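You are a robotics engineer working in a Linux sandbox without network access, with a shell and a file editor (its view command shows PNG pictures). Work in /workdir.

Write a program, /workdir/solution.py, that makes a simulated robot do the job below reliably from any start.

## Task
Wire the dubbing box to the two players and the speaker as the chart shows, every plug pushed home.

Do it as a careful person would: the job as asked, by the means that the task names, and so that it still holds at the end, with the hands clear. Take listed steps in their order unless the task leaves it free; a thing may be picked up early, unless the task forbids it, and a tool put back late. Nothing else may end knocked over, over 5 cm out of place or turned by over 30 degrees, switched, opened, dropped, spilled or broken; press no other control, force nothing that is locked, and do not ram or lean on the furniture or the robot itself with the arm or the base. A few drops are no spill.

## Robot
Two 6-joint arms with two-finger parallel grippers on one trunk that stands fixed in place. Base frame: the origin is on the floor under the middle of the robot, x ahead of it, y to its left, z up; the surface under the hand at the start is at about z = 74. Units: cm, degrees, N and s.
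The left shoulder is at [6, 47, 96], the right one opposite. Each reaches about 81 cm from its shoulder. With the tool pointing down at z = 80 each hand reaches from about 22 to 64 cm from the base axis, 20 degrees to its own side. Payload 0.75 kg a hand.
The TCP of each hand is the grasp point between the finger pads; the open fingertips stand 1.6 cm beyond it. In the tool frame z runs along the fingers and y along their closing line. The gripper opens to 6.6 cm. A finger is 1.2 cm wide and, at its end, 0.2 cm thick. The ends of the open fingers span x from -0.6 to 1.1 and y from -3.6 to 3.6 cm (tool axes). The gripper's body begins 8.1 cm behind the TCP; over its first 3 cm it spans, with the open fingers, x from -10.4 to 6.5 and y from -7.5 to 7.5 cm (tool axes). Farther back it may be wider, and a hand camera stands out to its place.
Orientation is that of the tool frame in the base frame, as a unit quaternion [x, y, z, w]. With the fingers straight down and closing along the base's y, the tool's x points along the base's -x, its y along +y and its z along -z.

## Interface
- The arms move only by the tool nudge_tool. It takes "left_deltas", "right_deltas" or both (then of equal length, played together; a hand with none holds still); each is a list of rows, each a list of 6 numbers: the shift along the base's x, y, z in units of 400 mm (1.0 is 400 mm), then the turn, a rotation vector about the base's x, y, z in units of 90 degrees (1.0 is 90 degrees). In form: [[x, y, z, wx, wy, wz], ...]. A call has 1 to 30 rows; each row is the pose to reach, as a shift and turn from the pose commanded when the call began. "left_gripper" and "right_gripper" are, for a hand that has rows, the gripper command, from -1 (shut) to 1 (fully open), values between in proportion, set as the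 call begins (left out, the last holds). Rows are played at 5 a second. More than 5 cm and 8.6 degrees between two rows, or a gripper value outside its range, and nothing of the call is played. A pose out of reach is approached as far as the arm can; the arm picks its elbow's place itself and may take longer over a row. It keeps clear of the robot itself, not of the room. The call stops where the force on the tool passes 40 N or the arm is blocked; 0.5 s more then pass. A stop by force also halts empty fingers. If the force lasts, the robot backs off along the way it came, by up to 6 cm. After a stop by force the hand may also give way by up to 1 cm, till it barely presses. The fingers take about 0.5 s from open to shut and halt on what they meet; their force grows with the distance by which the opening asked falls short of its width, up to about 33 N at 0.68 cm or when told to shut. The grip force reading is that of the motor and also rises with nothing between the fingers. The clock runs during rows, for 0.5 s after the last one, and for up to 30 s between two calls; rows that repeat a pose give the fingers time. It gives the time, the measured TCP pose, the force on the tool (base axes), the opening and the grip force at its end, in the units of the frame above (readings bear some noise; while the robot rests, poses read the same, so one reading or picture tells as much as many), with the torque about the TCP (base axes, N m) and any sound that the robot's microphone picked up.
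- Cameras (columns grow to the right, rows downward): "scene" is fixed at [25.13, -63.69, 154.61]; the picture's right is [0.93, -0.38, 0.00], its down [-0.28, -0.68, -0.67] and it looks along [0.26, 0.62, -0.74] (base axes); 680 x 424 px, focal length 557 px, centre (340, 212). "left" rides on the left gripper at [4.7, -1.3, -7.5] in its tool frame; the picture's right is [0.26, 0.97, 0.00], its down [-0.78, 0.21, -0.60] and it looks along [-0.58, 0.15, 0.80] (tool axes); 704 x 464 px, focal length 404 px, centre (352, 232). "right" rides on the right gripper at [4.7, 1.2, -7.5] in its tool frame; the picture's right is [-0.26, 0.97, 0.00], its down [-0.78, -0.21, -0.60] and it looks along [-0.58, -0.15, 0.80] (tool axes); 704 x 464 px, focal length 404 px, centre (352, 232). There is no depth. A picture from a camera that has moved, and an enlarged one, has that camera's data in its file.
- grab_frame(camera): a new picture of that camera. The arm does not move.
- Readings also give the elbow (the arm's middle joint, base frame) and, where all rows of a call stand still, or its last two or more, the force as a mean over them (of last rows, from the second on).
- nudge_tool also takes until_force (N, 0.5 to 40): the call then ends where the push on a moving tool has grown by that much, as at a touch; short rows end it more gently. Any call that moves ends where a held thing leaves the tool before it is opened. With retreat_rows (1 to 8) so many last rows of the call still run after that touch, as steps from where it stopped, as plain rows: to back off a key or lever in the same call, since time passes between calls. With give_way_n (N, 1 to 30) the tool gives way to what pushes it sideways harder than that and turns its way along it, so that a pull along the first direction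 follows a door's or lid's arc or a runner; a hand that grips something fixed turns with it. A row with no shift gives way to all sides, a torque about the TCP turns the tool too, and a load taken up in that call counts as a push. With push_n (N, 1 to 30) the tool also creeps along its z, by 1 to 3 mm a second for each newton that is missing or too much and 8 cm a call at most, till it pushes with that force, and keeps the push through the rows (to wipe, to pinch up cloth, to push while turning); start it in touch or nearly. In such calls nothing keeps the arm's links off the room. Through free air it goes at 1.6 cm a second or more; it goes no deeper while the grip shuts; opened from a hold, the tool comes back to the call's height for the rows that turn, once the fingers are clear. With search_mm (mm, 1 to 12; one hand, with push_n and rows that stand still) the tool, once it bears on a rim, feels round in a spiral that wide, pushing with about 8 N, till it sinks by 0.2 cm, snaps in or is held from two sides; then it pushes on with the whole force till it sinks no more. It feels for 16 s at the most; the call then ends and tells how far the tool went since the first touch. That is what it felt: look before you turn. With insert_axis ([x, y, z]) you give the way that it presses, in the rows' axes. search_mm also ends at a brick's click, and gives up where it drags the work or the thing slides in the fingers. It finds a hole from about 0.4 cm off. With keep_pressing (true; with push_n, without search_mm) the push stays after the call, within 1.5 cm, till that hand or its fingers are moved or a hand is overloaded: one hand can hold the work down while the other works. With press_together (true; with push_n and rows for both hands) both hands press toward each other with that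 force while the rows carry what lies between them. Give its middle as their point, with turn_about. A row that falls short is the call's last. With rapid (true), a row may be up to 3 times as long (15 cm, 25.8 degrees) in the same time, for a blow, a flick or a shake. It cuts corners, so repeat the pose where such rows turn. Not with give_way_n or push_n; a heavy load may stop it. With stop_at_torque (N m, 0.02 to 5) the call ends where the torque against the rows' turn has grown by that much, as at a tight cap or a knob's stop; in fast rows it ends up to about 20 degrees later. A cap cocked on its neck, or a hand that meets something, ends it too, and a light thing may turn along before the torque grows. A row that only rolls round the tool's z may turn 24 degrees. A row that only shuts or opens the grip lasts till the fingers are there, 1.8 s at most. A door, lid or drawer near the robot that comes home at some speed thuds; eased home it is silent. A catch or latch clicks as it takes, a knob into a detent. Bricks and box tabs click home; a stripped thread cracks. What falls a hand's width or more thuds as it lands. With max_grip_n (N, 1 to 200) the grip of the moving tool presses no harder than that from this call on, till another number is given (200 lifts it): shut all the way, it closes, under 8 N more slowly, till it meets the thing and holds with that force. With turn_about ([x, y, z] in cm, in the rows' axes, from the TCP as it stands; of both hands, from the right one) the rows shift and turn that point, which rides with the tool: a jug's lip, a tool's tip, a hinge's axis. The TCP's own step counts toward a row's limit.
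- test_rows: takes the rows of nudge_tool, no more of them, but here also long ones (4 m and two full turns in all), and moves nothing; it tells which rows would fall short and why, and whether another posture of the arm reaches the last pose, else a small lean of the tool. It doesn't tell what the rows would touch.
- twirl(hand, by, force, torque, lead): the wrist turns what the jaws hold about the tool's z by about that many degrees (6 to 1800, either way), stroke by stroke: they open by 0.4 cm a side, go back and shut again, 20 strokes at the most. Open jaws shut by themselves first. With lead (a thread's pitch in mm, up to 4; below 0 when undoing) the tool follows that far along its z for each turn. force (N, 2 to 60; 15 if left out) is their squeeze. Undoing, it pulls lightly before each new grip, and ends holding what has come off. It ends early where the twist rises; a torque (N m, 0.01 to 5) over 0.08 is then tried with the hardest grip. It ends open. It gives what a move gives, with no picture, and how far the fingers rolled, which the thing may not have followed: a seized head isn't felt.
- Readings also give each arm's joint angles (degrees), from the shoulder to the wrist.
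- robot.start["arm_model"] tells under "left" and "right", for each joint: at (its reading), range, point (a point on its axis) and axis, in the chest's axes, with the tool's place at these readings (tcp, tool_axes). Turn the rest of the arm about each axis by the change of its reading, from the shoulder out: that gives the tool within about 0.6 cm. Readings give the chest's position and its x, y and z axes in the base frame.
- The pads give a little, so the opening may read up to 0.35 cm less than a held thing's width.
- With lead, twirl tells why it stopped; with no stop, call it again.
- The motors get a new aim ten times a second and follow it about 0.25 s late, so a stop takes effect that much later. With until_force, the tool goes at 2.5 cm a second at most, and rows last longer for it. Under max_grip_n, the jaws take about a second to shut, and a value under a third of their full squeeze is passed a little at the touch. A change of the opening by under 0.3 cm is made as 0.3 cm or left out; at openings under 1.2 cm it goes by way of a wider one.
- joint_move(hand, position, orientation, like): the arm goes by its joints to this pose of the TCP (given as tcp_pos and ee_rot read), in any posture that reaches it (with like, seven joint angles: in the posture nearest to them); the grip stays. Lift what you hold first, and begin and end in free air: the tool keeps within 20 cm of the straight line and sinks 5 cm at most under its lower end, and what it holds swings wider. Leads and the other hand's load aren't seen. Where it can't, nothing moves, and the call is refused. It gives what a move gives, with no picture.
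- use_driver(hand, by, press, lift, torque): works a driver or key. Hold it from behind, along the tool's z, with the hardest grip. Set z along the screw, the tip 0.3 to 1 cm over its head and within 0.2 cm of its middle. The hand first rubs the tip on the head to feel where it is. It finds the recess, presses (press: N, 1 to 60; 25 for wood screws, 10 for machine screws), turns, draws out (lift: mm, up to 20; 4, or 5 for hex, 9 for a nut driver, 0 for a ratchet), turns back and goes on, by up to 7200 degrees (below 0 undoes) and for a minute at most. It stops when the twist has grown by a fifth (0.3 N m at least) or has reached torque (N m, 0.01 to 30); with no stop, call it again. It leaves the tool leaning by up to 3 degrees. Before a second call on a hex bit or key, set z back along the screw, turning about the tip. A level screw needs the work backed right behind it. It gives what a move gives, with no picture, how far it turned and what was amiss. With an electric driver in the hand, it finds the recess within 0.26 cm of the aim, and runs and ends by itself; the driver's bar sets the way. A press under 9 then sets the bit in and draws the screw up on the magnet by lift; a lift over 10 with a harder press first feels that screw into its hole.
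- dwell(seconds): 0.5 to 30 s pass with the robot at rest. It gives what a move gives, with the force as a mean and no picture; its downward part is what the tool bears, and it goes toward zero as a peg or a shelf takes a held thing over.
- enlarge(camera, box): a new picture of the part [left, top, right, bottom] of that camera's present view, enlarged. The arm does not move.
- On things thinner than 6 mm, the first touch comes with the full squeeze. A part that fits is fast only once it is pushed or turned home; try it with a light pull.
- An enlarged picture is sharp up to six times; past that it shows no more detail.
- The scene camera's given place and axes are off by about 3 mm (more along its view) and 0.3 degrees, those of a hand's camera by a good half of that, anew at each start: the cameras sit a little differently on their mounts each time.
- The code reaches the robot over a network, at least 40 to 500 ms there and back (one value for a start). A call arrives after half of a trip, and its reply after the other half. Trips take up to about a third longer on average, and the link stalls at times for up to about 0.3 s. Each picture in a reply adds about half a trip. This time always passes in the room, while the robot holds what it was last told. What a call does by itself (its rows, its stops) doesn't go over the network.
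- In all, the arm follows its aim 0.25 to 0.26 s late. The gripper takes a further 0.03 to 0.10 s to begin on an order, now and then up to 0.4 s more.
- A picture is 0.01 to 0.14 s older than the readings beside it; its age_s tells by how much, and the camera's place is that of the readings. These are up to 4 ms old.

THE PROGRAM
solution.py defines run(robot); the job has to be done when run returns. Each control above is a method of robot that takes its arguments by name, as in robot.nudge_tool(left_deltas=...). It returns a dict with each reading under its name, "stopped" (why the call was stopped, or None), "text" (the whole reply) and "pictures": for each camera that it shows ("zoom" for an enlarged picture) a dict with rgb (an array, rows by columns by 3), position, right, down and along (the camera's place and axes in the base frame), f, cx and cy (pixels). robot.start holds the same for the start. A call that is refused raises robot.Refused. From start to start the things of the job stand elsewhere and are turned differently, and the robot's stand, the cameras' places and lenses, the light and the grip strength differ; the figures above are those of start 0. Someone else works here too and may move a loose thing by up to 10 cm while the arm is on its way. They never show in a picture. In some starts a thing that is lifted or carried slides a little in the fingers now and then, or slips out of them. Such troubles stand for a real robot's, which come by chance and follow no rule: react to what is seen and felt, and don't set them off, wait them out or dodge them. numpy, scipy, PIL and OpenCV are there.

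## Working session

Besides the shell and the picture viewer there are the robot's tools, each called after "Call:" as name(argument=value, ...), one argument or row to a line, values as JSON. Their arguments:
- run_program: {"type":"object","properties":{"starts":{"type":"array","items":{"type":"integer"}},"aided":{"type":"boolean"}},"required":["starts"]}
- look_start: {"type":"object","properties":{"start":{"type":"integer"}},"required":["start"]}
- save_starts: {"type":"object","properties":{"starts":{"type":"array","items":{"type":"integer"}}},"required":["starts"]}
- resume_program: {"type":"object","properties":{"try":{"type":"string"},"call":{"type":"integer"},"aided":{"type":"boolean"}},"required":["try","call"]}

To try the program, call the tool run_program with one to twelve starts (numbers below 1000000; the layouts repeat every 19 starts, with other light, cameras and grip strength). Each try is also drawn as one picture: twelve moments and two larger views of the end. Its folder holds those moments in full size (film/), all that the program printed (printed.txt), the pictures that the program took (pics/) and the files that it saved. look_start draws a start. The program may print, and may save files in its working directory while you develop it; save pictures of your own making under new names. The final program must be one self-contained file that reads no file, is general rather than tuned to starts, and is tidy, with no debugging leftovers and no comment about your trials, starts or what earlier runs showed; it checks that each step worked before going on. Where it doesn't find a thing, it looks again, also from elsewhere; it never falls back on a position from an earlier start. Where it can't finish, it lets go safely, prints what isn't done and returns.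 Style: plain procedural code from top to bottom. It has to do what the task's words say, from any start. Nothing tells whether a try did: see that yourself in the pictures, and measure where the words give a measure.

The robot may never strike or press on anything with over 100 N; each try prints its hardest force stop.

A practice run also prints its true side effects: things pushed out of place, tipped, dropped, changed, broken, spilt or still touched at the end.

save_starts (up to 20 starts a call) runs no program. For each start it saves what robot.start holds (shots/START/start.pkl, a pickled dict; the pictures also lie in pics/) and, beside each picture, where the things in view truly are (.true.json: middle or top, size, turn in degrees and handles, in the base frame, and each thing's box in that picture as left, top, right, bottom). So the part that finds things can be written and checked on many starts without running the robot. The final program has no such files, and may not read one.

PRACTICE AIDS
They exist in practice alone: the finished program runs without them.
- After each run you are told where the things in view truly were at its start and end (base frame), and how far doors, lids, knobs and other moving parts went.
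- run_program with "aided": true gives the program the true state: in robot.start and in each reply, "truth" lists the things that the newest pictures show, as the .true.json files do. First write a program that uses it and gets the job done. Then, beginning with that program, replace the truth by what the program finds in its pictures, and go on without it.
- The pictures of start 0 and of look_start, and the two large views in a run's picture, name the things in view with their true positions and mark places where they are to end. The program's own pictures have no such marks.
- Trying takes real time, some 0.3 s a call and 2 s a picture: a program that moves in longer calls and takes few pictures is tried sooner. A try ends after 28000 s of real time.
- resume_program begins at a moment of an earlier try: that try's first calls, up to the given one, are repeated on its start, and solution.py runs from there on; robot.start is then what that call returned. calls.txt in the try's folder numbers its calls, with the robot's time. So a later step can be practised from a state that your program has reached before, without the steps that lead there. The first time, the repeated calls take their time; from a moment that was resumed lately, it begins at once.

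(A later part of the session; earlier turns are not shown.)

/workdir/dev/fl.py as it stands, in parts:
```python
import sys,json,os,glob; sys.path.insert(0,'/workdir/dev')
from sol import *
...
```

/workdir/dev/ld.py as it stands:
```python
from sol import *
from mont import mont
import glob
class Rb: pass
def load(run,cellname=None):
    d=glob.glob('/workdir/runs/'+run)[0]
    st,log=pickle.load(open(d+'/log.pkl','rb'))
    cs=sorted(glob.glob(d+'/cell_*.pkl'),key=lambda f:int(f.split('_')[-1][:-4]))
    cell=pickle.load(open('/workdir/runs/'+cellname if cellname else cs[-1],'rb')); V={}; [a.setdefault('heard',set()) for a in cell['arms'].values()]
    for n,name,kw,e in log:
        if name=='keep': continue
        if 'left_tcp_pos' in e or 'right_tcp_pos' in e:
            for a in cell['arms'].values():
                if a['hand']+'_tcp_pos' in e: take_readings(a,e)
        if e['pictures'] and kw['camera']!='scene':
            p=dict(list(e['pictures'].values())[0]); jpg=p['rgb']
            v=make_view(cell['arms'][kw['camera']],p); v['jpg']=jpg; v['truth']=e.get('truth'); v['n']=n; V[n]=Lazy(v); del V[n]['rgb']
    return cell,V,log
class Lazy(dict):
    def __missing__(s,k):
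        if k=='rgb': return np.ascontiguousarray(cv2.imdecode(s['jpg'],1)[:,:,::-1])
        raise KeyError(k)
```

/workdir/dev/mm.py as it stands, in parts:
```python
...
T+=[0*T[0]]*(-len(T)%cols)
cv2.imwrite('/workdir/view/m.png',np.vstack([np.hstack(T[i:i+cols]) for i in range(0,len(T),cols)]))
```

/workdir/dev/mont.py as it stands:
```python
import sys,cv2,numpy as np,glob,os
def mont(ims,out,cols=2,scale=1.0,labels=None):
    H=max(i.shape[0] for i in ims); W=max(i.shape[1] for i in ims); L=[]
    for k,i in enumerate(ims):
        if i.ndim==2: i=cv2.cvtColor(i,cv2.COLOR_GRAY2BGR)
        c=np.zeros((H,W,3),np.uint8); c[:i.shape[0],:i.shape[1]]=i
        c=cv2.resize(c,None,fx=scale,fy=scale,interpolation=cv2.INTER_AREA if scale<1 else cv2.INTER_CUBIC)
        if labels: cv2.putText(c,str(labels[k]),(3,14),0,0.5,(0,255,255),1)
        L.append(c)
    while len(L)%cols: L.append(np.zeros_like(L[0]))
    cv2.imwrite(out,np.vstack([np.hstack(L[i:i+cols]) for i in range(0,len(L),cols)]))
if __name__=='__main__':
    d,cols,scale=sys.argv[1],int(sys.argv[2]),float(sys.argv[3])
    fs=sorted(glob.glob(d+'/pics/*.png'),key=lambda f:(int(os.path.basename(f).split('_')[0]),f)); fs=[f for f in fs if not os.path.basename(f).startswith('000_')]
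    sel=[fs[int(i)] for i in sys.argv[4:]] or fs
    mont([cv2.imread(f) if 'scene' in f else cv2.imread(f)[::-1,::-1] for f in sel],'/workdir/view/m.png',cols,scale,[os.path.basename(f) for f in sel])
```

Call:
run_program(
  starts=[270,275,276,277,278,279,280,281,282,283,284,285],
)

```text
start 270: the program ran to its end; ended at 1273 s after 774 calls; force stops 3, the hardest at 40 N; side effects: none; picture: runs/055_start270/film.png
truly, at the start (base frame, cm): green lead middle [36.5, 5.5, 74.3]; green plug middle [31.4, 26.4, 74.6], turned 10.0 degrees; green plug middle [35.4, 27.0, 74.6], turned 10.0 degrees; white lead middle [35.8, -49.3, 74.3]; white plug middle [32.1, -35.9, 74.6], turned 8.0 degrees; white plug middle [36.2, -35.4, 74.6], turned 8.0 degrees; red lead middle [46.9, -40.1, 74.5]; red plug middle [48.0, -30.5, 74.8], turned -13.0 degrees; red plug middle [51.7, -32.0, 74.6], turned -22.0 degrees; yellow lead middle [37.4, -35.1, 74.9]; yellow plug middle [36.0, -25.4, 74.6], turned -5.0 degrees; yellow plug middle [40.0, -25.8, 74.6], turned -5.0 degrees; blue lead middle [49.6, 17.4, 74.3]; blue plug middle [46.8, 31.4, 74.6], turned 4.0 degrees; blue plug middle [50.8, 31.7, 74.6], turned 4.0 degrees; orange lead middle [46.9, -0.4, 74.3]
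truly, at the end (base frame, cm): green lead middle [45.1, 6.1, 75.4]; green plug middle [58.6, 21.3, 78.3], turned 102.0 degrees; green plug middle [60.0, -16.5, 78.2], turned 90.0 degrees; white lead middle [47.3, -4.8, 75.3]; white plug middle [59.9, 3.9, 78.2], turned -90.0 degrees; white plug middle [60.0, -12.5, 78.2], turned -89.0 degrees; red lead middle [55.2, -3.1, 79.4]; red plug middle [60.0, -0.6, 78.2], turned 90.0 degrees; red plug middle [60.0, -8.5, 78.2], turned -89.0 degrees; yellow lead middle [53.2, -35.6, 76.1]; yellow plug middle [59.3, -38.0, 78.2], turned -102.0 degrees; yellow plug middle [60.0, -28.5, 78.2], turned -89.0 degrees; blue lead middle [50.1, -33.1, 75.3]; blue plug middle [60.0, -24.5, 78.2], turned 90.0 degrees; blue plug middle [58.4, -42.4, 78.2], turned 78.0 degrees; orange lead middle [48.3, -36.0, 77.7]
All twelve plugs are home.

start 275: the program ran to its end; ended at 1236 s after 788 calls; force stops 1, the hardest at 40 N; side effects: none; picture: runs/055_start275/film.png
truly, at the start (base frame, cm): green lead middle [33.4, -9.0, 74.3]; green plug middle [26.3, 11.2, 74.6], turned 15.0 degrees; green plug middle [30.2, 12.2, 74.6], turned 15.0 degrees; white lead middle [35.7, -44.0, 74.3]; white plug middle [30.4, -31.1, 74.6], turned 16.0 degrees; white plug middle [34.2, -30.1, 74.6], turned 16.0 degrees; red lead middle [44.7, -49.9, 74.5]; red plug middle [42.0, -40.7, 74.8], turned 9.0 degrees; red plug middle [46.0, -40.5, 74.6], turned 2.0 degrees; yellow lead middle [38.9, -38.1, 74.7]; yellow plug middle [39.7, -28.4, 74.7], turned -14.0 degrees; yellow plug middle [43.5, -29.6, 74.6], turned -19.0 degrees; blue lead middle [44.9, 4.0, 74.3]; blue plug middle [46.6, 18.2, 74.6], turned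 -15.0 degrees; blue plug middle [50.4, 17.1, 74.6], turned -15.0 degrees; orange lead middle [39.6, 2.6, 74.4]
truly, at the end (base frame, cm): green lead middle [40.5, -9.7, 75.1]; green plug middle [55.0, -26.5, 78.3], turned -91.0 degrees; green plug middle [54.8, 10.1, 78.2], turned -87.0 degrees; white lead middle [44.3, -9.7, 77.5]; white plug middle [55.0, -22.5, 78.2], turned -91.0 degrees; white plug middle [55.0, -6.1, 78.2], turned 90.0 degrees; red lead middle [46.6, -16.3, 76.3]; red plug middle [55.0, -10.5, 78.2], turned -90.0 degrees; red plug middle [55.0, -18.5, 78.2], turned -90.0 degrees; yellow lead middle [52.0, -47.5, 76.5]; yellow plug middle [54.6, -48.9, 78.2], turned -96.0 degrees; yellow plug middle [55.0, -38.5, 78.2], turned -90.0 degrees; blue lead middle [45.1, -44.1, 76.1]; blue plug middle [55.0, -34.5, 78.2], turned 86.0 degrees; blue plug middle [54.1, -53.4, 78.2], turned 85.0 degrees; orange lead middle [42.6, -45.6, 75.5]
All twelve plugs are home.

start 276: the program ran to its end; ended at 1074 s after 738 calls; force stops 5, the hardest at 40 N; side effects: none; picture: runs/055_start276/film.png
truly, at the start (base frame, cm): green lead middle [28.6, 5.8, 74.3]; green plug middle [26.5, 27.2, 74.6], turned 2.0 degrees; green plug middle [30.5, 27.2, 74.6], turned 2.0 degrees; white lead middle [41.3, -30.1, 74.3]; white plug middle [36.9, -16.7, 74.6], turned 9.0 degrees; white plug middle [40.9, -16.1, 74.6], turned 9.0 degrees; red lead middle [44.3, -37.7, 75.1]; red plug middle [44.2, -28.2, 74.7], turned -16.0 degrees; red plug middle [48.0, -29.0, 74.6], turned -12.0 degrees; yellow lead middle [36.6, -45.9, 74.4]; yellow plug middle [34.4, -36.2, 74.9], turned 8.0 degrees; yellow plug middle [38.7, -36.5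, 74.6], turned -5.0 degrees; blue lead middle [43.2, 10.8, 74.3]; blue plug middle [42.3, 25.2, 74.6], turned -7.0 degrees; blue plug middle [46.3, 24.7, 74.6], turned -7.0 degrees; orange lead middle [34.3, 12.9, 74.4]
truly, at the end (base frame, cm): green lead middle [28.6, 5.8, 74.3]; green plug middle [26.5, 27.2, 74.6], turned 2.0 degrees; green plug middle [30.5, 27.2, 74.6], turned 2.0 degrees; white lead middle [44.7, -7.8, 75.8]; white plug middle [50.8, 6.4, 78.0], turned -99.0 degrees; white plug middle [55.0, -12.5, 78.2], turned -90.0 degrees; red lead middle [46.9, -1.3, 76.8]; red plug middle [55.0, -8.5, 78.2], turned -89.0 degrees; red plug middle [51.2, 1.8, 78.2], turned -97.0 degrees; yellow lead middle [47.7, -36.4, 76.4]; yellow plug middle [52.4, -38.4, 78.2], turned -96.0 degrees; yellow plug middle [55.0, -28.5, 78.2], turned -90.0 degrees; blue lead middle [43.6, 10.8, 74.3]; blue plug middle [42.4, 25.2, 74.7], turned -7.0 degrees; blue plug middle [46.4, 24.7, 74.7], turned -7.0 degrees; orange lead middle [34.3, 12.9, 74.4]
Not done: white lead in tape LEFT, blue lead in video LEFT, blue lead in port 5, orange lead in video RIGHT, orange lead in port 4, green lead in speaker INPUT, green lead in port 3

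start 277: the program ran to its end; ended at 1341 s after 767 calls; force stops 2, the hardest at 40 N; side effects: none; picture: runs/055_start277/film.png
truly, at the start (base frame, cm): green lead middle [31.4, 4.9, 74.3]; green plug middle [27.5, 26.1, 74.6], turned 6.0 degrees; green plug middle [31.5, 26.4, 74.6], turned 6.0 degrees; white lead middle [39.5, -25.7, 74.4]; white plug middle [30.3, -15.1, 74.6], turned 32.0 degrees; white plug middle [33.9, -13.1, 75.0], turned 35.0 degrees; red lead middle [47.1, -21.4, 74.7]; red plug middle [46.6, -11.9, 74.6], turned -12.0 degrees; red plug middle [50.5, -12.7, 74.6], turned -11.0 degrees; yellow lead middle [46.1, -29.1, 74.4]; yellow plug middle [41.9, -20.3, 74.7], turned 17.0 degrees; yellow plug middle [46.1, -19.4, 74.7], turned 17.0 degrees; blue lead middle [44.8, 11.2, 74.3]; blue plug middle [47.3, 25.1, 74.7], turned -21.0 degrees; blue plug middle [51.1, 24.1, 74.6], turned -15.0 degrees; orange lead middle [46.1, 18.7, 74.4]
truly, at the end (base frame, cm): green lead middle [40.2, 6.3, 74.9]; green plug middle [55.0, -11.5, 78.2], turned 89.0 degrees; green plug middle [55.0, 24.4, 78.2], turned -89.0 degrees; white lead middle [45.1, 5.2, 76.3]; white plug middle [54.9, 9.0, 78.2], turned -90.0 degrees; white plug middle [55.0, -7.5, 78.2], turned 90.0 degrees; red lead middle [48.2, 1.2, 75.8]; red plug middle [55.0, -3.5, 78.2], turned -87.0 degrees; red plug middle [55.0, 4.5, 78.2], turned 90.0 degrees; yellow lead middle [49.0, -31.6, 76.1]; yellow plug middle [54.8, -33.2, 78.2], turned -92.0 degrees; yellow plug middle [55.0, -23.5, 78.2], turned -89.0 degrees; blue lead middle [42.0, -30.0, 75.2]; blue plug middle [55.0, -19.5, 78.2], turned 88.0 degrees; blue plug middle [54.6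, -37.7, 78.2], turned -91.0 degrees; orange lead middle [40.6, -29.9, 75.2]
All twelve plugs are home.

start 278: the program ran to its end; ended at 1201 s after 676 calls; force stops 0; side effects: none; picture: runs/055_start278/film.png
truly, at the start (base frame, cm): green lead middle [28.5, 0.2, 74.3]; green plug middle [24.0, 21.3, 74.6], turned 7.0 degrees; green plug middle [28.0, 21.7, 74.6], turned 7.0 degrees; white lead middle [27.7, -29.6, 74.4]; white plug middle [26.5, -15.8, 74.6], turned -2.0 degrees; white plug middle [30.5, -15.9, 74.7], turned -6.0 degrees; red lead middle [50.2, -45.1, 74.5]; red plug middle [45.9, -36.5, 74.8], turned 20.0 degrees; red plug middle [49.8, -35.7, 74.6], turned 11.0 degrees; yellow lead middle [42.7, -26.6, 74.4]; yellow plug middle [41.0, -17.0, 74.8], turned 5.0 degrees; yellow plug middle [45.3, -17.2, 74.6], turned -5.0 degrees; blue lead middle [41.6, 11.8, 74.3]; blue plug middle [43.9, 25.9, 74.6], turned -17.0 degrees; blue plug middle [47.7, 24.8, 74.6], turned -17.0 degrees; orange lead middle [33.0, 10.4, 74.3]
truly, at the end (base frame, cm): green lead middle [41.8, -5.3, 76.0]; green plug middle [55.0, -16.5, 78.2], turned -89.0 degrees; green plug middle [54.8, 21.5, 78.2], turned 109.0 degrees; white lead middle [42.3, -3.5, 75.4]; white plug middle [55.0, 4.1, 78.2], turned -89.0 degrees; white plug middle [55.0, -12.5, 78.2], turned -90.0 degrees; red lead middle [49.2, -2.2, 76.5]; red plug middle [55.0, -8.5, 78.2], turned -90.0 degrees; red plug middle [55.0, -0.5, 78.2], turned 90.0 degrees; yellow lead middle [51.8, -34.8, 76.5]; yellow plug middle [54.9, -38.0, 78.2], turned -90.0 degrees; yellow plug middle [55.0, -28.5, 78.2], turned -90.0 degrees; blue lead middle [42.6, -35.9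, 75.2]; blue plug middle [55.0, -24.5, 78.2], turned -88.0 degrees; blue plug middle [54.8, -42.5, 78.2], turned 90.0 degrees; orange lead middle [43.5, -24.7, 75.5]
All twelve plugs are home.

start 279: the program ran to its end; ended at 1850 s after 1076 calls; force stops 6, the hardest at 44 N; side effects: none; picture: runs/055_start279/film.png
truly, at the start (base frame, cm): green lead middle [22.2, -5.2, 74.3]; green plug middle [19.2, 16.0, 74.6], turned 5.0 degrees; green plug middle [23.1, 16.2, 74.6], turned 4.0 degrees; white lead middle [22.6, -47.8, 74.3]; white plug middle [22.8, -33.9, 74.6], turned -7.0 degrees; white plug middle [26.8, -34.4, 74.6], turned -8.0 degrees; red lead middle [43.8, -44.9, 74.3]; red plug middle [37.4, -37.5, 74.8], turned 36.0 degrees; red plug middle [41.0, -36.1, 74.9], turned 34.0 degrees; yellow lead middle [38.6, -29.5, 74.4]; yellow plug middle [31.3, -23.0, 74.6], turned 36.0 degrees; yellow plug middle [34.5, -20.7, 74.6], turned 36.0 degrees; blue lead middle [41.2, 11.9, 74.3]; blue plug middle [39.4, 26.0, 74.6], turned 0.0 degrees; orange lead middle [40.8, 11.9, 74.5]; orange plug middle [30.5, 28.0, 74.6], turned 27.0 degrees
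truly, at the end (base frame, cm): green lead middle [38.9, -2.0, 76.0]; green plug middle [50.0, -16.5, 78.2], turned 88.0 degrees; white lead middle [38.4, -0.8, 75.3]; white plug middle [50.0, 4.0, 78.2], turned 89.0 degrees; white plug middle [50.0, -12.5, 78.2], turned -90.0 degrees; red lead middle [41.5, -3.5, 76.7]; red plug middle [49.9, -8.5, 78.2], turned -90.0 degrees; red plug middle [50.0, -0.5, 78.2], turned 90.0 degrees; yellow lead middle [45.4, -37.2, 76.2]; yellow plug middle [49.9, -38.0, 78.2], turned -89.0 degrees; yellow plug middle [50.0, -28.5, 78.2], turned -89.0 degrees; blue lead middle [44.3, -36.9, 76.9]; blue plug middle [50.0, -24.5, 78.2], turned -88.0 degrees; blue plug middle [49.7, -42.4, 78.2], turned 89.0 degrees; orange lead middle [37.9, -36.8, 76.2]; orange plug middle [49.9, -47.0, 78.2], turned -91.0 degrees
Not done: blue lead in video LEFT

start 280: the program ran to its end; ended at 1322 s after 775 calls; force stops 1, the hardest at 44 N; side effects: none; picture: runs/055_start280/film.png
truly, at the start (base frame, cm): green lead middle [29.9, -9.7, 74.3]; green plug middle [21.0, 9.8, 74.6], turned 21.0 degrees; green plug middle [24.7, 11.1, 74.6], turned 21.0 degrees; white lead middle [27.6, -39.8, 74.3]; white plug middle [25.6, -26.0, 74.6], turned 1.0 degrees; white plug middle [29.7, -26.0, 74.6], turned 1.0 degrees; red lead middle [42.9, -45.0, 74.4]; red plug middle [38.7, -36.5, 74.6], turned 14.0 degrees; red plug middle [42.7, -35.6, 74.6], turned 14.0 degrees; yellow lead middle [43.3, -56.9, 75.2]; yellow plug middle [43.0, -47.0, 74.6], turned -14.0 degrees; yellow plug middle [47.0, -48.1, 74.6], turned -13.0 degrees; blue lead middle [36.6, 8.0, 74.3]; blue plug middle [37.0, 22.2, 74.6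], turned -9.0 degrees; blue plug middle [40.9, 21.6, 74.6], turned -9.0 degrees; orange lead middle [25.6, 0.3, 74.4]
truly, at the end (base frame, cm): green lead middle [37.4, -6.3, 75.4]; green plug middle [49.9, 9.4, 78.2], turned -86.0 degrees; green plug middle [50.0, -26.4, 78.2], turned -89.0 degrees; white lead middle [38.2, -11.2, 75.3]; white plug middle [50.0, -6.1, 78.2], turned 81.0 degrees; white plug middle [50.0, -22.4, 78.2], turned -90.0 degrees; red lead middle [43.6, -12.3, 76.2]; red plug middle [50.0, -18.4, 78.2], turned -88.0 degrees; red plug middle [50.0, -10.6, 78.2], turned 90.0 degrees; yellow lead middle [41.4, -41.9, 76.0]; yellow plug middle [50.0, -38.5, 78.2], turned -90.0 degrees; yellow plug middle [50.0, -47.9, 78.2], turned -90.0 degrees; blue lead middle [40.1, -45.8, 76.8]; blue plug middle [49.9, -52.4, 78.2], turned -90.0 degrees; blue plug middle [50.0, -34.5, 78.2], turned -90.0 degrees; orange lead middle [37.0, -48.4, 75.5]
All twelve plugs are home.

start 281: the program ran to its end; ended at 1127 s after 717 calls; force stops 1, the hardest at 40 N; side effects: none; picture: runs/055_start281/film.png
truly, at the start (base frame, cm): green lead middle [26.0, 10.1, 74.4]; green plug middle [20.7, 30.9, 74.6], turned 10.0 degrees; green plug middle [24.6, 31.6, 74.6], turned 10.0 degrees; white lead middle [42.4, -25.0, 74.4]; white plug middle [36.1, -12.7, 74.6], turned 20.0 degrees; white plug middle [39.9, -11.3, 74.6], turned 20.0 degrees; red lead middle [43.3, -36.0, 74.8]; red plug middle [38.4, -27.8, 74.6], turned 16.0 degrees; red plug middle [42.3, -26.7, 74.6], turned 16.0 degrees; yellow lead middle [32.1, -40.5, 74.4]; yellow plug middle [29.6, -31.0, 74.8], turned 10.0 degrees; yellow plug middle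 [33.9, -30.9, 74.6], turned 0.0 degrees; blue lead middle [44.2, 9.9, 74.3]; blue plug middle [43.7, 24.1, 74.6], turned -5.0 degrees; blue plug middle [47.7, 23.7, 74.6], turned -6.0 degrees; orange lead middle [28.7, 13.4, 74.3]
truly, at the end (base frame, cm): green lead middle [37.1, 0.2, 75.4]; green plug middle [50.0, -11.6, 78.2], turned 84.0 degrees; green plug middle [50.0, 24.5, 78.2], turned -89.0 degrees; white lead middle [38.6, 1.0, 75.2]; white plug middle [50.0, -7.5, 78.2], turned -89.0 degrees; red lead middle [43.5, 2.8, 76.5]; red plug middle [50.0, -3.5, 78.2], turned -90.0 degrees; red plug middle [50.0, 4.4, 78.2], turned -89.0 degrees; yellow lead middle [43.8, -31.4, 76.2]; yellow plug middle [49.9, -33.5, 78.2], turned -91.0 degrees; yellow plug middle [50.0, -23.5, 78.2], turned -90.0 degrees; blue lead middle [40.9, -33.6, 75.6]; blue plug middle [49.9, -19.5, 78.2], turned 85.0 degrees; blue plug middle [49.9, -38.0, 78.2], turned -92.0 degrees; orange lead middle [38.5, -33.0, 76.1]; orange plug middle [49.9, -42.6, 78.2], turned 90.0 degrees
All twelve plugs are home.

start 282: the program ran to its end; ended at 1399 s after 808 calls; force stops 0; side effects: none; picture: runs/055_start282/film.png
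truly, at the start (base frame, cm): green lead middle [38.9, 1.5, 74.3]; green plug middle [26.2, 19.0, 74.9], turned -4.0 degrees; green plug middle [30.1, 21.0, 74.6], turned 31.0 degrees; white lead middle [28.5, -30.8, 74.3]; white plug middle [30.8, -17.1, 74.6], turned -16.0 degrees; white plug middle [34.6, -18.3, 74.6], turned -16.0 degrees; red lead middle [50.9, -42.7, 74.5]; red plug middle [45.2, -35.0, 74.9], turned 33.0 degrees; red plug middle [49.0, -33.5, 74.6], turned 20.0 degrees; yellow lead middle [41.9, -34.5, 74.4]; yellow plug middle [40.5, -24.8, 74.8], turned 3.0 degrees; yellow plug middle [44.7, -25.2, 74.6], turned -7.0 degrees; blue lead middle [44.0, 12.4, 74.4]; blue plug middle [42.9, 26.6, 74.6], turned -3.0 degrees; blue plug middle [47.1, 26.3, 74.6], turned -3.0 degrees; orange lead middle [27.1, 13.6, 74.3]
truly, at the end (base frame, cm): green lead middle [42.3, 2.1, 75.5]; green plug middle [55.0, 19.6, 78.2], turned -90.0 degrees; green plug middle [55.0, -16.4, 78.2], turned 90.0 degrees; white lead middle [45.7, 0.0, 76.0]; white plug middle [54.9, 4.0, 78.2], turned -90.0 degrees; white plug middle [55.0, -12.4, 78.2], turned -90.0 degrees; red lead middle [48.6, -1.8, 76.5]; red plug middle [55.0, -8.4, 78.2], turned -90.0 degrees; red plug middle [55.0, -0.6, 78.2], turned -89.0 degrees; yellow lead middle [48.7, -33.7, 77.1]; yellow plug middle [54.9, -38.0, 78.2], turned 90.0 degrees; yellow plug middle [55.0, -28.4, 78.2], turned -90.0 degrees; blue lead middle [42.2, -33.5, 75.3]; blue plug middle [55.0, -24.4, 78.2], turned 89.0 degrees; blue plug middle [54.9, -42.5, 78.2], turned 90.0 degrees; orange lead middle [41.3, -33.8, 75.6]
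All twelve plugs are home.

start 283: the program ran to its end; ended at 1070 s after 712 calls; force stops 1, the hardest at 40 N; side effects: none; picture: runs/055_start283/film.png
truly, at the start (base frame, cm): green lead middle [20.7, 24.4, 65.1]; green plug middle [24.6, 37.5, 74.6], turned -22.0 degrees; green plug middle [28.3, 36.1, 74.6], turned -21.0 degrees; white lead middle [38.8, -25.4, 74.4]; white plug middle [32.1, -13.1, 74.6], turned 38.0 degrees; red lead middle [42.9, -32.2, 74.4]; red plug middle [42.5, -22.6, 74.7], turned -14.0 degrees; red plug middle [46.4, -23.4, 74.6], turned -10.0 degrees; yellow lead middle [43.5, -42.1, 75.3]; yellow plug middle [39.2, -33.3, 74.6], turned 12.0 degrees; yellow plug middle [43.2, -32.5, 74.7], turned -55.0 degrees; blue lead middle [41.8, 13.8, 74.5]; blue plug middle [41.8, 28.0, 74.6], turned -5.0 degrees; blue plug middle [45.8, 27.6, 74.6], turned -5.0 degrees; orange lead middle [36.1, 8.1, 74.3]; orange plug middle [34.0, 27.1, 74.6], turned 2.0 degrees
truly, at the end (base frame, cm): green lead middle [41.0, 4.5, 75.4]; green plug middle [55.0, -11.5, 78.2], turned -90.0 degrees; green plug middle [54.9, 24.6, 78.2], turned -86.0 degrees; white lead middle [43.9, 1.7, 75.9]; white plug middle [55.0, -7.5, 78.2], turned 93.0 degrees; white plug middle [54.9, 9.0, 78.2], turned -91.0 degrees; red lead middle [46.4, 0.5, 75.8]; red plug middle [55.0, 4.5, 78.2], turned 89.0 degrees; red plug middle [55.0, -3.5, 78.2], turned 76.0 degrees; yellow lead middle [45.8, -28.9, 76.4]; yellow plug middle [53.5, -33.0, 78.2], turned 89.0 degrees; blue lead middle [41.5, -29.9, 75.2]; blue plug middle [53.4, -37.5, 78.2], turned 88.0 degrees; orange lead middle [41.6, -33.6, 75.6]; orange plug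 middle [55.0, -15.5, 78.2], turned 90.0 degrees; orange plug middle [53.2, -42.0, 78.2], turned -96.0 degrees
All twelve plugs are home.

start 284: the program ran to its end; ended at 1226 s after 828 calls; force stops 3, the hardest at 40 N; side effects: none; picture: runs/055_start284/film.png
truly, at the start (base frame, cm): green lead middle [22.0, 2.1, 71.7]; green plug middle [23.4, 22.7, 74.6], turned -14.0 degrees; green plug middle [27.6, 22.0, 74.6], turned -10.0 degrees; white lead middle [23.6, -44.2, 74.3]; white plug middle [25.3, -30.4, 74.6], turned -14.0 degrees; white plug middle [29.2, -31.4, 74.6], turned -14.0 degrees; red lead middle [48.9, -26.6, 74.5]; red plug middle [42.3, -19.7, 74.8], turned 37.0 degrees; red plug middle [45.8, -17.7, 74.6], turned 29.0 degrees; yellow lead middle [36.7, -31.9, 74.4]; yellow plug middle [31.1, -23.8, 74.8], turned 31.0 degrees; yellow plug middle [35.2, -22.3, 74.6], turned 19.0 degrees; blue lead middle [46.2, 14.4, 74.3]; blue plug middle [48.9, 28.4, 74.6], turned -2.0 degrees; orange lead middle [35.3, 12.2, 74.3]; orange plug middle [35.2, 31.3, 74.6], turned -4.0 degrees
truly, at the end (base frame, cm): green lead middle [43.3, -4.5, 75.6]; green plug middle [55.0, -16.5, 78.2], turned 90.0 degrees; green plug middle [54.9, 20.1, 78.2], turned -90.0 degrees; white lead middle [45.8, -4.3, 76.5]; white plug middle [54.9, 3.9, 78.2], turned 92.0 degrees; white plug middle [55.0, -12.5, 78.2], turned -89.0 degrees; red lead middle [48.6, -1.9, 76.4]; red plug middle [55.0, -8.5, 78.2], turned -90.0 degrees; red plug middle [55.0, -0.6, 78.2], turned -89.0 degrees; yellow lead middle [50.8, -37.3, 76.2]; yellow plug middle [54.9, -37.9, 78.2], turned -90.0 degrees; yellow plug middle [55.0, -28.5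, 78.2], turned -90.0 degrees; blue lead middle [42.8, -36.4, 75.6]; blue plug middle [55.0, -24.5, 78.2], turned -88.0 degrees; blue plug middle [55.0, -42.4, 78.2], turned 90.0 degrees; orange lead middle [41.7, -37.8, 75.7]
All twelve plugs are home.

start 285: the program ran to its end; ended at 1524 s after 986 calls; force stops 2, the hardest at 40 N; side effects: none; picture: runs/055_start285/film.png
truly, at the start (base frame, cm): green lead middle [28.1, 3.8, 74.3]; green plug middle [26.6, 25.2, 74.6], turned 0.0 degrees; green plug middle [30.6, 25.1, 74.6], turned 0.0 degrees; white lead middle [43.5, -18.2, 74.4]; white plug middle [34.3, -7.7, 74.6], turned 33.0 degrees; white plug middle [37.7, -5.6, 74.6], turned 32.0 degrees; red lead middle [46.3, -28.5, 75.1]; red plug middle [43.2, -19.5, 74.6], turned 2.0 degrees; red plug middle [47.3, -19.1, 75.0], turned 42.0 degrees; yellow lead middle [47.3, -14.9, 74.6]; yellow plug middle [47.8, -5.1, 74.6], turned -15.0 degrees; yellow plug middle [51.8, -6.2, 74.6], turned -15.0 degrees; blue lead middle [49.2, 12.4, 74.5]; blue plug middle [46.5, 26.3, 74.6], turned 7.0 degrees; blue plug middle [50.5, 26.7, 74.6], turned 7.0 degrees; orange lead middle [47.0, 22.4, 74.3]
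truly, at the end (base frame, cm): green lead middle [43.6, 7.4, 75.3]; green plug middle [55.0, -6.5, 78.2], turned 90.0 degrees; green plug middle [55.0, 29.5, 78.2], turned -86.0 degrees; white lead middle [43.7, 7.5, 75.4]; white plug middle [55.0, -2.5, 78.2], turned -87.0 degrees; white plug middle [54.8, 13.9, 78.2], turned 90.0 degrees; red lead middle [48.9, 8.3, 77.3]; red plug middle [55.0, 1.6, 78.2], turned -90.0 degrees; red plug middle [55.0, 9.5, 78.2], turned 90.0 degrees; yellow lead middle [45.9, -23.6, 76.3]; yellow plug middle [55.0, -18.5, 78.2], turned -90.0 degrees; yellow plug middle [54.2, -28.7, 78.2], turned -88.0 degrees; blue lead middle [42.3, -24.6, 75.1]; blue plug middle [55.0, -14.5, 78.2], turned 89.0 degrees; blue plug middle [54.4, -33.2, 78.2], turned 91.0 degrees; orange lead middle [43.9, -27.0, 76.0]
Not done: red lead in port 1
```

```bash
cd /workdir; grep -n "PLAN\|HOME\|!!\|LOST\|CAUGHT\|can't\|UNIT\|tipped" runs/055_start276/dbg.txt | cut -d: -f2- | cut -c1-150 | tail -62
```

```text
[51 76s]  PLAN red right direct port 1 [25. 0. 0.] 1.12
[77 114s]    !! right ['heard: snap'] [54.61 -7.74 79.65]
[79 117s]   HOME right red 3 0 True [1.52 0.15 -0.02]
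[86 131s]  PLAN red left direct tape RIGHT [37. 0. 7.] 4.17
[123 182s]    !! left ['heard: snap'] [53.32 0.19 79.43]
[125 184s]   HOME left red 2 0 True [1.37 -0.05 0.08]
[132 197s]  PLAN yellow right direct port 6 [25. 0. 0.] 1.07
[171 252s]   HOME right yellow 8 0 False [1.1 -0.03 -0.03]
[190 275s]    !! right ['heard: snap'] [52.03 -27.98 79.02]
[201 290s]  PLAN yellow right direct video VIDEO [25. 0. 0.] 1.15
[242 345s]    !! right ['heard: snap'] [51.62 -37.66 79.49]
[245 348s]   HOME right yellow 9 0 True [1.55 0.06 -0.11]
[251 359s]  PLAN white right direct port 2 [25. 0. 0.] 1.04
[304 432s]    !! right ['heard: snap'] [54.22 -11.91 79.37]
[307 435s]   HOME right white 4 1 True [1.19 0.14 0.11]
[315 450s]  PLAN white left direct tape LEFT [37. 0. 0.] 3.01
[336 480s]    !! limp [1.34 1.2 -1.15 0.12 -0.11 0.48] [-14. 11.2 3.1] None
[363 510s]    !! limp [1.16 -1.31 1.36 1.41 -1.43 -1.02] [-0.6 -4.2 -4.2] None
[438 598s]    !! left ['stopped in row 5 (left hand): the held thing left the tool; the commanded pose is now the measured one'] [51.92 4.39 88.72]
[439 599s]  LOST
[517 713s]    !! right ['stopped in row 5 (right hand): the arm was blocked; the commanded pose is now the measured one'] [45.45 -21.4 77.99]
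[562 786s]  PLAN white left direct tape LEFT [31. 0. -7.] 3.73
[621 877s]  PLAN white left direct tape LEFT [20. 0. -7.] 12.88
[627 886s]    !! left ['stopped in row 6 (left hand): the force on the tool passed its limit at 40 N (the readings are from after the stop); the comma
[628 888s]    !! left ['stopped in row 5 (left hand): the force on the tool passed its limit at 40 N (the readings are from after the stop); the comma
[629 889s]  LOST
[638 905s]  PLAN white left direct tape LEFT [25. 0. -14.] inf
[653 929s]    !! right ["stopped in row 4 (right hand): the force on the tool changed by as much as was asked; the commanded pose now lies on the row'
[663 946s]  PLAN white left direct tape LEFT [25. 0. 0.] 1.31
[673 961s]    !! left ['stopped in row 2 (left hand): the force on the tool passed its limit at 40 N (the readings are from after the stop); the comma
[674 963s]    !! left ['stopped in row 5 (left hand): the held thing left the tool; the commanded pose is now the measured one'] [49.58 5.6 87.65]
[675 964s]  LOST
[686 986s]  PLAN white left direct tape LEFT [25. 0. 0.] 1.06
[693 997s]    !! left ['stopped in row 6 (left hand): the force on the tool passed its limit at 40 N (the readings are from after the stop); the comma
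[694 999s]    !! left ['stopped in row 5 (left hand): the held thing left the tool; the commanded pose is now the measured one'] [48.97 6. 88.04]
[695 1000s]  LOST
[705 1021s]  PLAN white left direct tape LEFT [25. 0. 0.] 2.4
[711 1031s]    !! left ['stopped in row 6 (left hand): the force on the tool passed its limit at 40 N (the readings are from after the stop); the comm
[712 1033s]    !! left ['stopped in row 5 (left hand): the held thing left the tool; the commanded pose is now the measured one'] [49.79 6.85 87.19]
[713 1034s]  LOST
```

```bash
cd /workdir && awk -F'[][ ]' '$2>=315 && $2<=445' runs/055_start276/dbg.txt | grep -v "hover" | cut -c1-150 | head -90; grep survey runs/055_start276/dbg.txt | cut -c1-200
```

```text
[315 450s]   close 1.2 [([34.12, -15.13, 74.96] -43, 0.95)] 
[315 450s]  PLAN white left direct tape LEFT [37. 0. 0.] 3.01
[315 450s]   clutter [0. 0. 0. 0.] pin [0. 0.]
[317 452s]   pick refit [0.19 -0.19 -0.26] h 0.6 pitch 0.01 0.85 1.0
[319 455s]   down [-0.36 0.22 -0.17] 0.36 [-2.4 9.2 5.9]
[322 458s]   held [0.36 0.1 1.28] lean 38.21 skew 0.0 match 0.76 open 1.12
[322 458s]   stray [0. 0. 0. 0. 0. 0.]
[322 458s]   carry [37. -14. 105.] [36. 4. 99.] [49. 4. 81.]
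[327 469s]   held [0.41 0.09 1.22] lean 37.53 skew 0.0 match 0.96 open 1.12
[328 469s]   collar tape LEFT [-0.09 -0.17 0.13] 1.0 roll 0.0 cost 0.76 [-53. 66. 52. 44. 46. -80.]
[333 476s]     trim [-0.01 0.08] [0. 0.02]
[334 477s]     enter 0 [-0.03 0.08 0.16] [-11.04 11.75 3.4]
[335 478s]     enter 1 [0.14 -0.01 0.04] [-11.25 10.65 2.3]
[336 480s]    !! limp [1.34 1.2 -1.15 0.12 -0.11 0.48] [-14. 11.2 3.1] None
[336 480s]     enter 3 [0.34 0.03 0.04] [-13.95 11.27 3.1]
[340 484s]   held [0.42 0.09 1.18] lean 37.67 skew 0.0 match 0.96 open 1.12
[341 484s]   collar tape LEFT [-0.12 -0.16 0.12] 0.44 roll 0.0 cost 0.76 [-51. 66. 52. 43. 46. -79.]
[346 490s]     trim [-0.01 0.08] [0.03 -0.05]
[347 491s]     enter 0 [-0.24 -0.06 -0.18] [-13.73 15.17 5.3]
[348 493s]     enter 1 [0.09 0.01 -0.09] [6.05 -10.83 -5.9]
[349 494s]     enter 3 [0.13 -0.01 -0.19] [-18.92 15.89 5.4]
[350 496s]     enter 6 [0.16 -0.02 -0.19] [-20.93 15.5 5.9]
[354 500s]   held [0.47 0.09 1.24] lean 31.49 skew 0.0 match 1.0 open 1.16
[355 500s]   collar tape LEFT [-0.09 -0.15 0.13] 0.47 roll 0.0 cost 0.77 [-52. 64. 55. 44. 44. -80.]
[360 506s]     trim [-0.01 0.08] [0.01 0.09]
[361 508s]     enter 0 [-0.27 -0.07 0.01] [-17.42 17.08 4.6]
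[362 509s]     enter 1 [-0.26 -0.11 -0.05] [-22. 20.41 6.]
[363 510s]    !! limp [1.16 -1.31 1.36 1.41 -1.43 -1.02] [-0.6 -4.2 -4.2] None
[363 510s]     enter 3 [0.1 -0.05 0.11] [-0.62 -4.2 -4.2]
[367 514s]   held [0.51 0.08 1.27] lean 41.04 skew -0.02 match 0.96 open 1.16
[368 514s]   collar tape LEFT [-0.49 -0.08 0.46] 0.14 roll -5.0 cost 0.75 [-49. 62. 56. 33. 41. -72.]
[372 518s]   held [0.52 0.08 1.21] lean 42.4 skew -0.0 match 0.84 open 1.16
[373 518s]   collar tape LEFT [-0.25 0.32 0.12] 0.79 roll 0.0 cost 0.84 [-54. 64. 58. 50. 44. -88.]
[378 525s]     trim [-0.01 0.08] [-0.13 -0.03]
[383 531s]     trim [0.05 0.1] [-0.04 0.]
[384 532s]     enter 0 [-0.23 -0.15 0.08] [-12.04 12.96 5.4]
[385 534s]     enter 1 [-0.08 -0.15 0.09] [-16.53 15.38 6.4]
[386 535s]     enter 3 [-0.04 -0.15 0.08] [-16.64 11.68 8.3]
[387 536s]     enter 6 [0.03 -0.13 0.08] [-17.56 8.68 7.2]
[391 540s]   held [0.51 0.08 1.23] lean 41.5 skew 0.01 match 0.88 open 1.16
[392 540s]   collar tape LEFT [-0.26 0.28 0.12] 0.69 roll 0.0 cost 0.78 [-53. 65. 55. 51. 44. -87.]
[397 547s]     trim [0.05 0.1] [-0.2 -0.18]
[402 553s]     trim [0.13 0.15] [0.13 -0.17]
[407 559s]     trim [0.07 0.15] [-0.1 0.22]
[412 565s]     trim [0.11 0.07] [0.14 -0.25]
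[417 571s]     trim [0.05 0.15] [-0.09 0.11]
[418 572s]     enter 0 [-0.58 -0.07 0.02] [-15.83 13.78 9.1]
[419 574s]     enter 1 [-0.39 -0.1 0.09] [-0.92 -3.9 -1.8]
[420 575s]     enter 3 [-0.03 -0.11 0.09] [-13.35 11.46 3.9]
[421 576s]     enter 6 [0.07 -0.12 0.05] [-20.93 13.8 7.2]
[425 580s]   held [0.51 0.08 1.23] lean 40.46 skew 0.0 match 0.92 open 1.16
[426 580s]   collar tape LEFT [-0.03 0.33 0.06] 0.42 roll 0.0 cost 0.78 [-52. 63. 58. 52. 42. -87.]
[431 587s]     trim [0.05 0.15] [-0.08 -0.04]
[432 588s]     enter 0 [-0.47 -0.05 0.18] [-10.75 9.65 1.7]
[433 590s]     enter 1 [-0.29 -0.06 0.17] [-13.05 11.26 3.3]
[434 591s]     enter 3 [0.08 -0.08 0.16] [-16.63 14.58 6.5]
[435 592s]     enter 6 [0.21 -0.06 0.13] [-22.72 16.41 6.5]
[437 595s]   lay at [33.54 14. 60. 0.] cost 1.9
[437 595s]   carry [53. 5. 102.] [31. 6. 93.] [33. 14. 79.]
[437 595s]    way 2 0 3 0.12
[438 598s]    !! left ['stopped in row 5 (left hand): the held thing left the tool; the commanded pose is now the measured one'] [51.92 4.39 88.72]
[439 599s]  LOST
[444 608s]   inspect port 2 True empty [5] gap 0.0 match 1.0 rim 0.99 [-0.05 0.13 0.28] [1. 0. 0.01]
[28 40s] survey True table 74.1 [5 4 4 5 4 4 4 3 5 3 4 1] [52.26 20.19 2.01 55.7 2.24 0.27 55.79 -18. 0.22 52.88 -42.55 -5.3] 1.0
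```

```bash
cd /workdir && cat > dev/vv.py <<'E'
import sys; sys.path.insert(0,'/workdir/dev')
from ld import *
run=sys.argv[1]; cols=int(sys.argv[2]); cell,V,log=load(run)
ns=[]
for a in sys.argv[3:]:
    if '-' in a: lo,hi=map(int,a.split('-')); ns+=[n for n in V if lo<=n<=hi]
    else: ns.append(int(a))
w=1500//cols; h=w*464//704; T=[]
for n in ns:
    t=cv2.resize(V[n]['rgb'][:,:,::-1],(w,h),interpolation=cv2.INTER_AREA); cv2.putText(t,f"{n} {V[n]['arm']['hand'][0]}",(3,16),0,0.6,(0,255,255),2); T.append(t)
while len(T)%cols: T.append(T[0]*0)
cv2.imwrite('/workdir/view/m.png',np.vstack([np.hstack(T[i:i+cols]) for i in range(0,len(T),cols)])); print(ns)
E
python3 dev/vv.py 055_start276 4 327-426
```

```text
[327, 328, 340, 341, 354, 355, 367, 368, 370, 372, 373, 391, 392, 425, 426]
```

View /workdir/view/m.png

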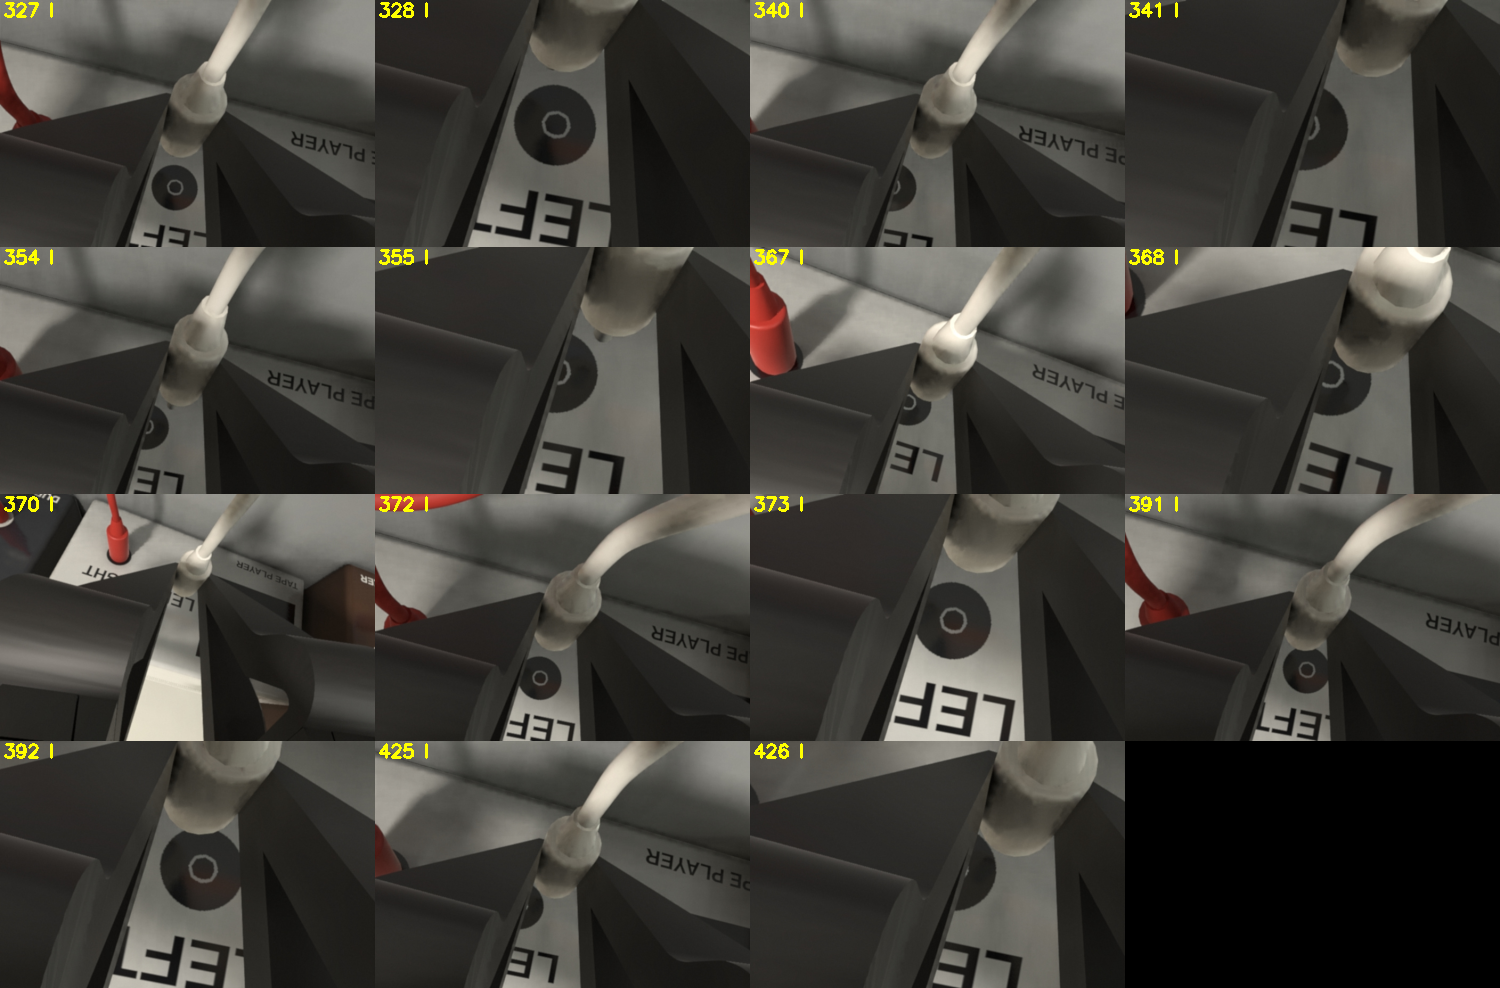

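```bash
cd /workdir && awk -F'[][ ]' '$2>=444 && $2<=676' runs/055_start276/dbg.txt | grep -v "hover\|trim\|   push" | cut -c1-165 | head -80
```

```text
[444 608s]   inspect port 2 True empty [5] gap 0.0 match 1.0 rim 0.99 [-0.05 0.13 0.28] [1. 0. 0.01]
[482 659s]  found white 17 [] 
[506 691s]   cord end [34.79 -1.28 74.4] [0.46 0.89 0.]
[508 694s]   tow 35 0.45 3
[508 694s]   pull 5.15 [33.72 -4.04 74.7] [12.5 -21.65 0.]
[508 694s]   hoist to [60.54 -9.79 93.1] tail 23.68 drawn 31.36
[511 701s]   down [-0.08 -0. -0.21] 0.21 [-3.3 -8.4 4.5]
[512 702s]   cord grip [0.09 0.12 0.2] 0.2 [-3.49 -7.87 5.07]
[514 708s]   at [59.99 -8.88 92.01] 0.34
[516 711s]    off [-0.71 4.63 0.35]
[517 713s]    !! right ['stopped in row 5 (right hand): the arm was blocked; the commanded pose is now the measured one'] [45.45 -21.4 77.99]
[517 713s]   at [45.45 -21.4 77.99] 0.34
[558 774s]  found white 16 [([54., 3.6, 77.3] -177, 0.78), ([55.4, 13.2, 74.7] 161, 0.74), ([47.6, -15.1, 74.5] -49, 0.67)] 
[562 786s]   close 1.2 [([53.72, 2.97, 78.34] 4, 0.95)] 
[562 786s]  PLAN white left direct tape LEFT [31. 0. -7.] 3.73
[562 786s]   clutter [0. 0. 0. 0.] pin [0.3 0.26]
[562 786s]    way 2 0 3 0.2
[565 795s]   pick refit [-0.04 -0.03 -0.13] h 4.11 pitch -0.2 0.59 1.0
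[612 860s]  found white 21 [([46.9, 22.8, 74.7] -112, 0.68), ([55.9, 12.9, 74.6] 85, 0.63), ([51.5, -11.7, 74.6] -17, 0.63)] 
[615 868s]   close 1.6 [] 
[619 875s]  found white 2 [([54., 3.2, 77.7] 6, 0.92), ([55.5, 13.2, 74.5] 165, 0.7)] 
[621 877s]   close 1.6 [([53.82, 3.21, 77.8] 5, 0.93)] 
[621 877s]  PLAN white left direct tape LEFT [20. 0. -7.] 12.88
[621 877s]   clutter [0.49 0.39 0.52 0.27] pin [0.72 1.3]
[623 880s]   pick refit [-0.1 -0. 0.17] h 3.87 pitch 0.1 1.0 1.0
[625 883s]   down [0.14 -0.08 0.02] -0.06 [-10.5 12. 2.4]
[627 886s]    !! left ['stopped in row 6 (left hand): the force on the tool passed its limit at 40 N (the readings are from after the stop); the commanded pose is no
[627 886s]   lay at [36.54 -6. -90. 0.] cost 1.98
[627 886s]   carry [52. 4. 92.] [37. 8. 92.] [37. -5. 79.]
[627 886s]    way 2 0 3 0.2
[628 888s]    !! left ['stopped in row 5 (left hand): the force on the tool passed its limit at 40 N (the readings are from after the stop); the commanded pose is no
[629 889s]  LOST
[634 898s]   inspect port 2 True empty [5] gap 0.05 match 1.0 rim 0.98 [-0.02 0.07 0.22] [1. 0. 0.01]
[638 905s]  found white 2 [([54.9, 4.9, 76.] 1, 0.88), ([55.6, 13., 74.8] 83, 0.66)] 
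[638 905s]  PLAN white left direct tape LEFT [25. 0. -14.] inf
[640 908s]   tow 12 3.7 10
[640 908s]   pull 2.81 [48.52 -2.96 74.7] [-19.73 7.18 0.]
[643 915s]   down [-0.12 0.25 -0.29] 0.29 [-9.5 -8.7 6.2]
[650 924s]   cord grip [0.29 -0.11 1.83] 0.17 [9.64 9.66 -1.02]
[653 929s]    !! right ["stopped in row 4 (right hand): the force on the tool changed by as much as was asked; the commanded pose now lies on the row's line, as far 
[653 929s]   towed 0.31 [-2.24 -0.35 0.69]
[658 936s]   inspect port 2 True empty [7] gap 0.03 match 1.0 rim 0.98 [-0.05 0.13 0.3] [1. 0. -0.]
[661 943s]  found white 1 [([52.5, 4.7, 78.5] 0, 0.93), ([53.1, 13.3, 77.6] 85, 0.71), ([48.7, 0.1, 75.6] -129, 0.64)] 
[661 943s]    way 5 4 3 0.12
[663 946s]   close 1.0 [([52.55, 4.65, 78.27] 0, 0.96)] 
[663 946s]  PLAN white left direct tape LEFT [25. 0. 0.] 1.31
[663 946s]   clutter [0.05 0. 0.16 0.] pin [0.72 0.58]
[663 946s]    way 7 0 12 0.07
[665 951s]   pick refit [0.01 0.01 -0.02] h 4.15 pitch 0.0 1.0 1.0
[669 956s]   down [0.28 0.27 0.03] -0.15 [3.5 -3.6 2.2]
[672 959s]   held [-0.63 0.01 1.3] lean 30.02 skew -0.04 match 0.76 open 1.16
[672 959s]   stray [0. 0. 0. 0. 0. 0.31]
[673 961s]    !! left ['stopped in row 2 (left hand): the force on the tool passed its limit at 40 N (the readings are from after the stop); the commanded pose is no
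[673 961s]   lay at [36.54 -6. -90. 0.] cost 1.88
[673 961s]   carry [51. 6. 103.] [36. 8. 95.] [36. -5. 79.]
[673 961s]    way 2 0 3 0.07
[674 963s]    !! left ['stopped in row 5 (left hand): the held thing left the tool; the commanded pose is now the measured one'] [49.58 5.6 87.65]
[675 964s]  LOST
```

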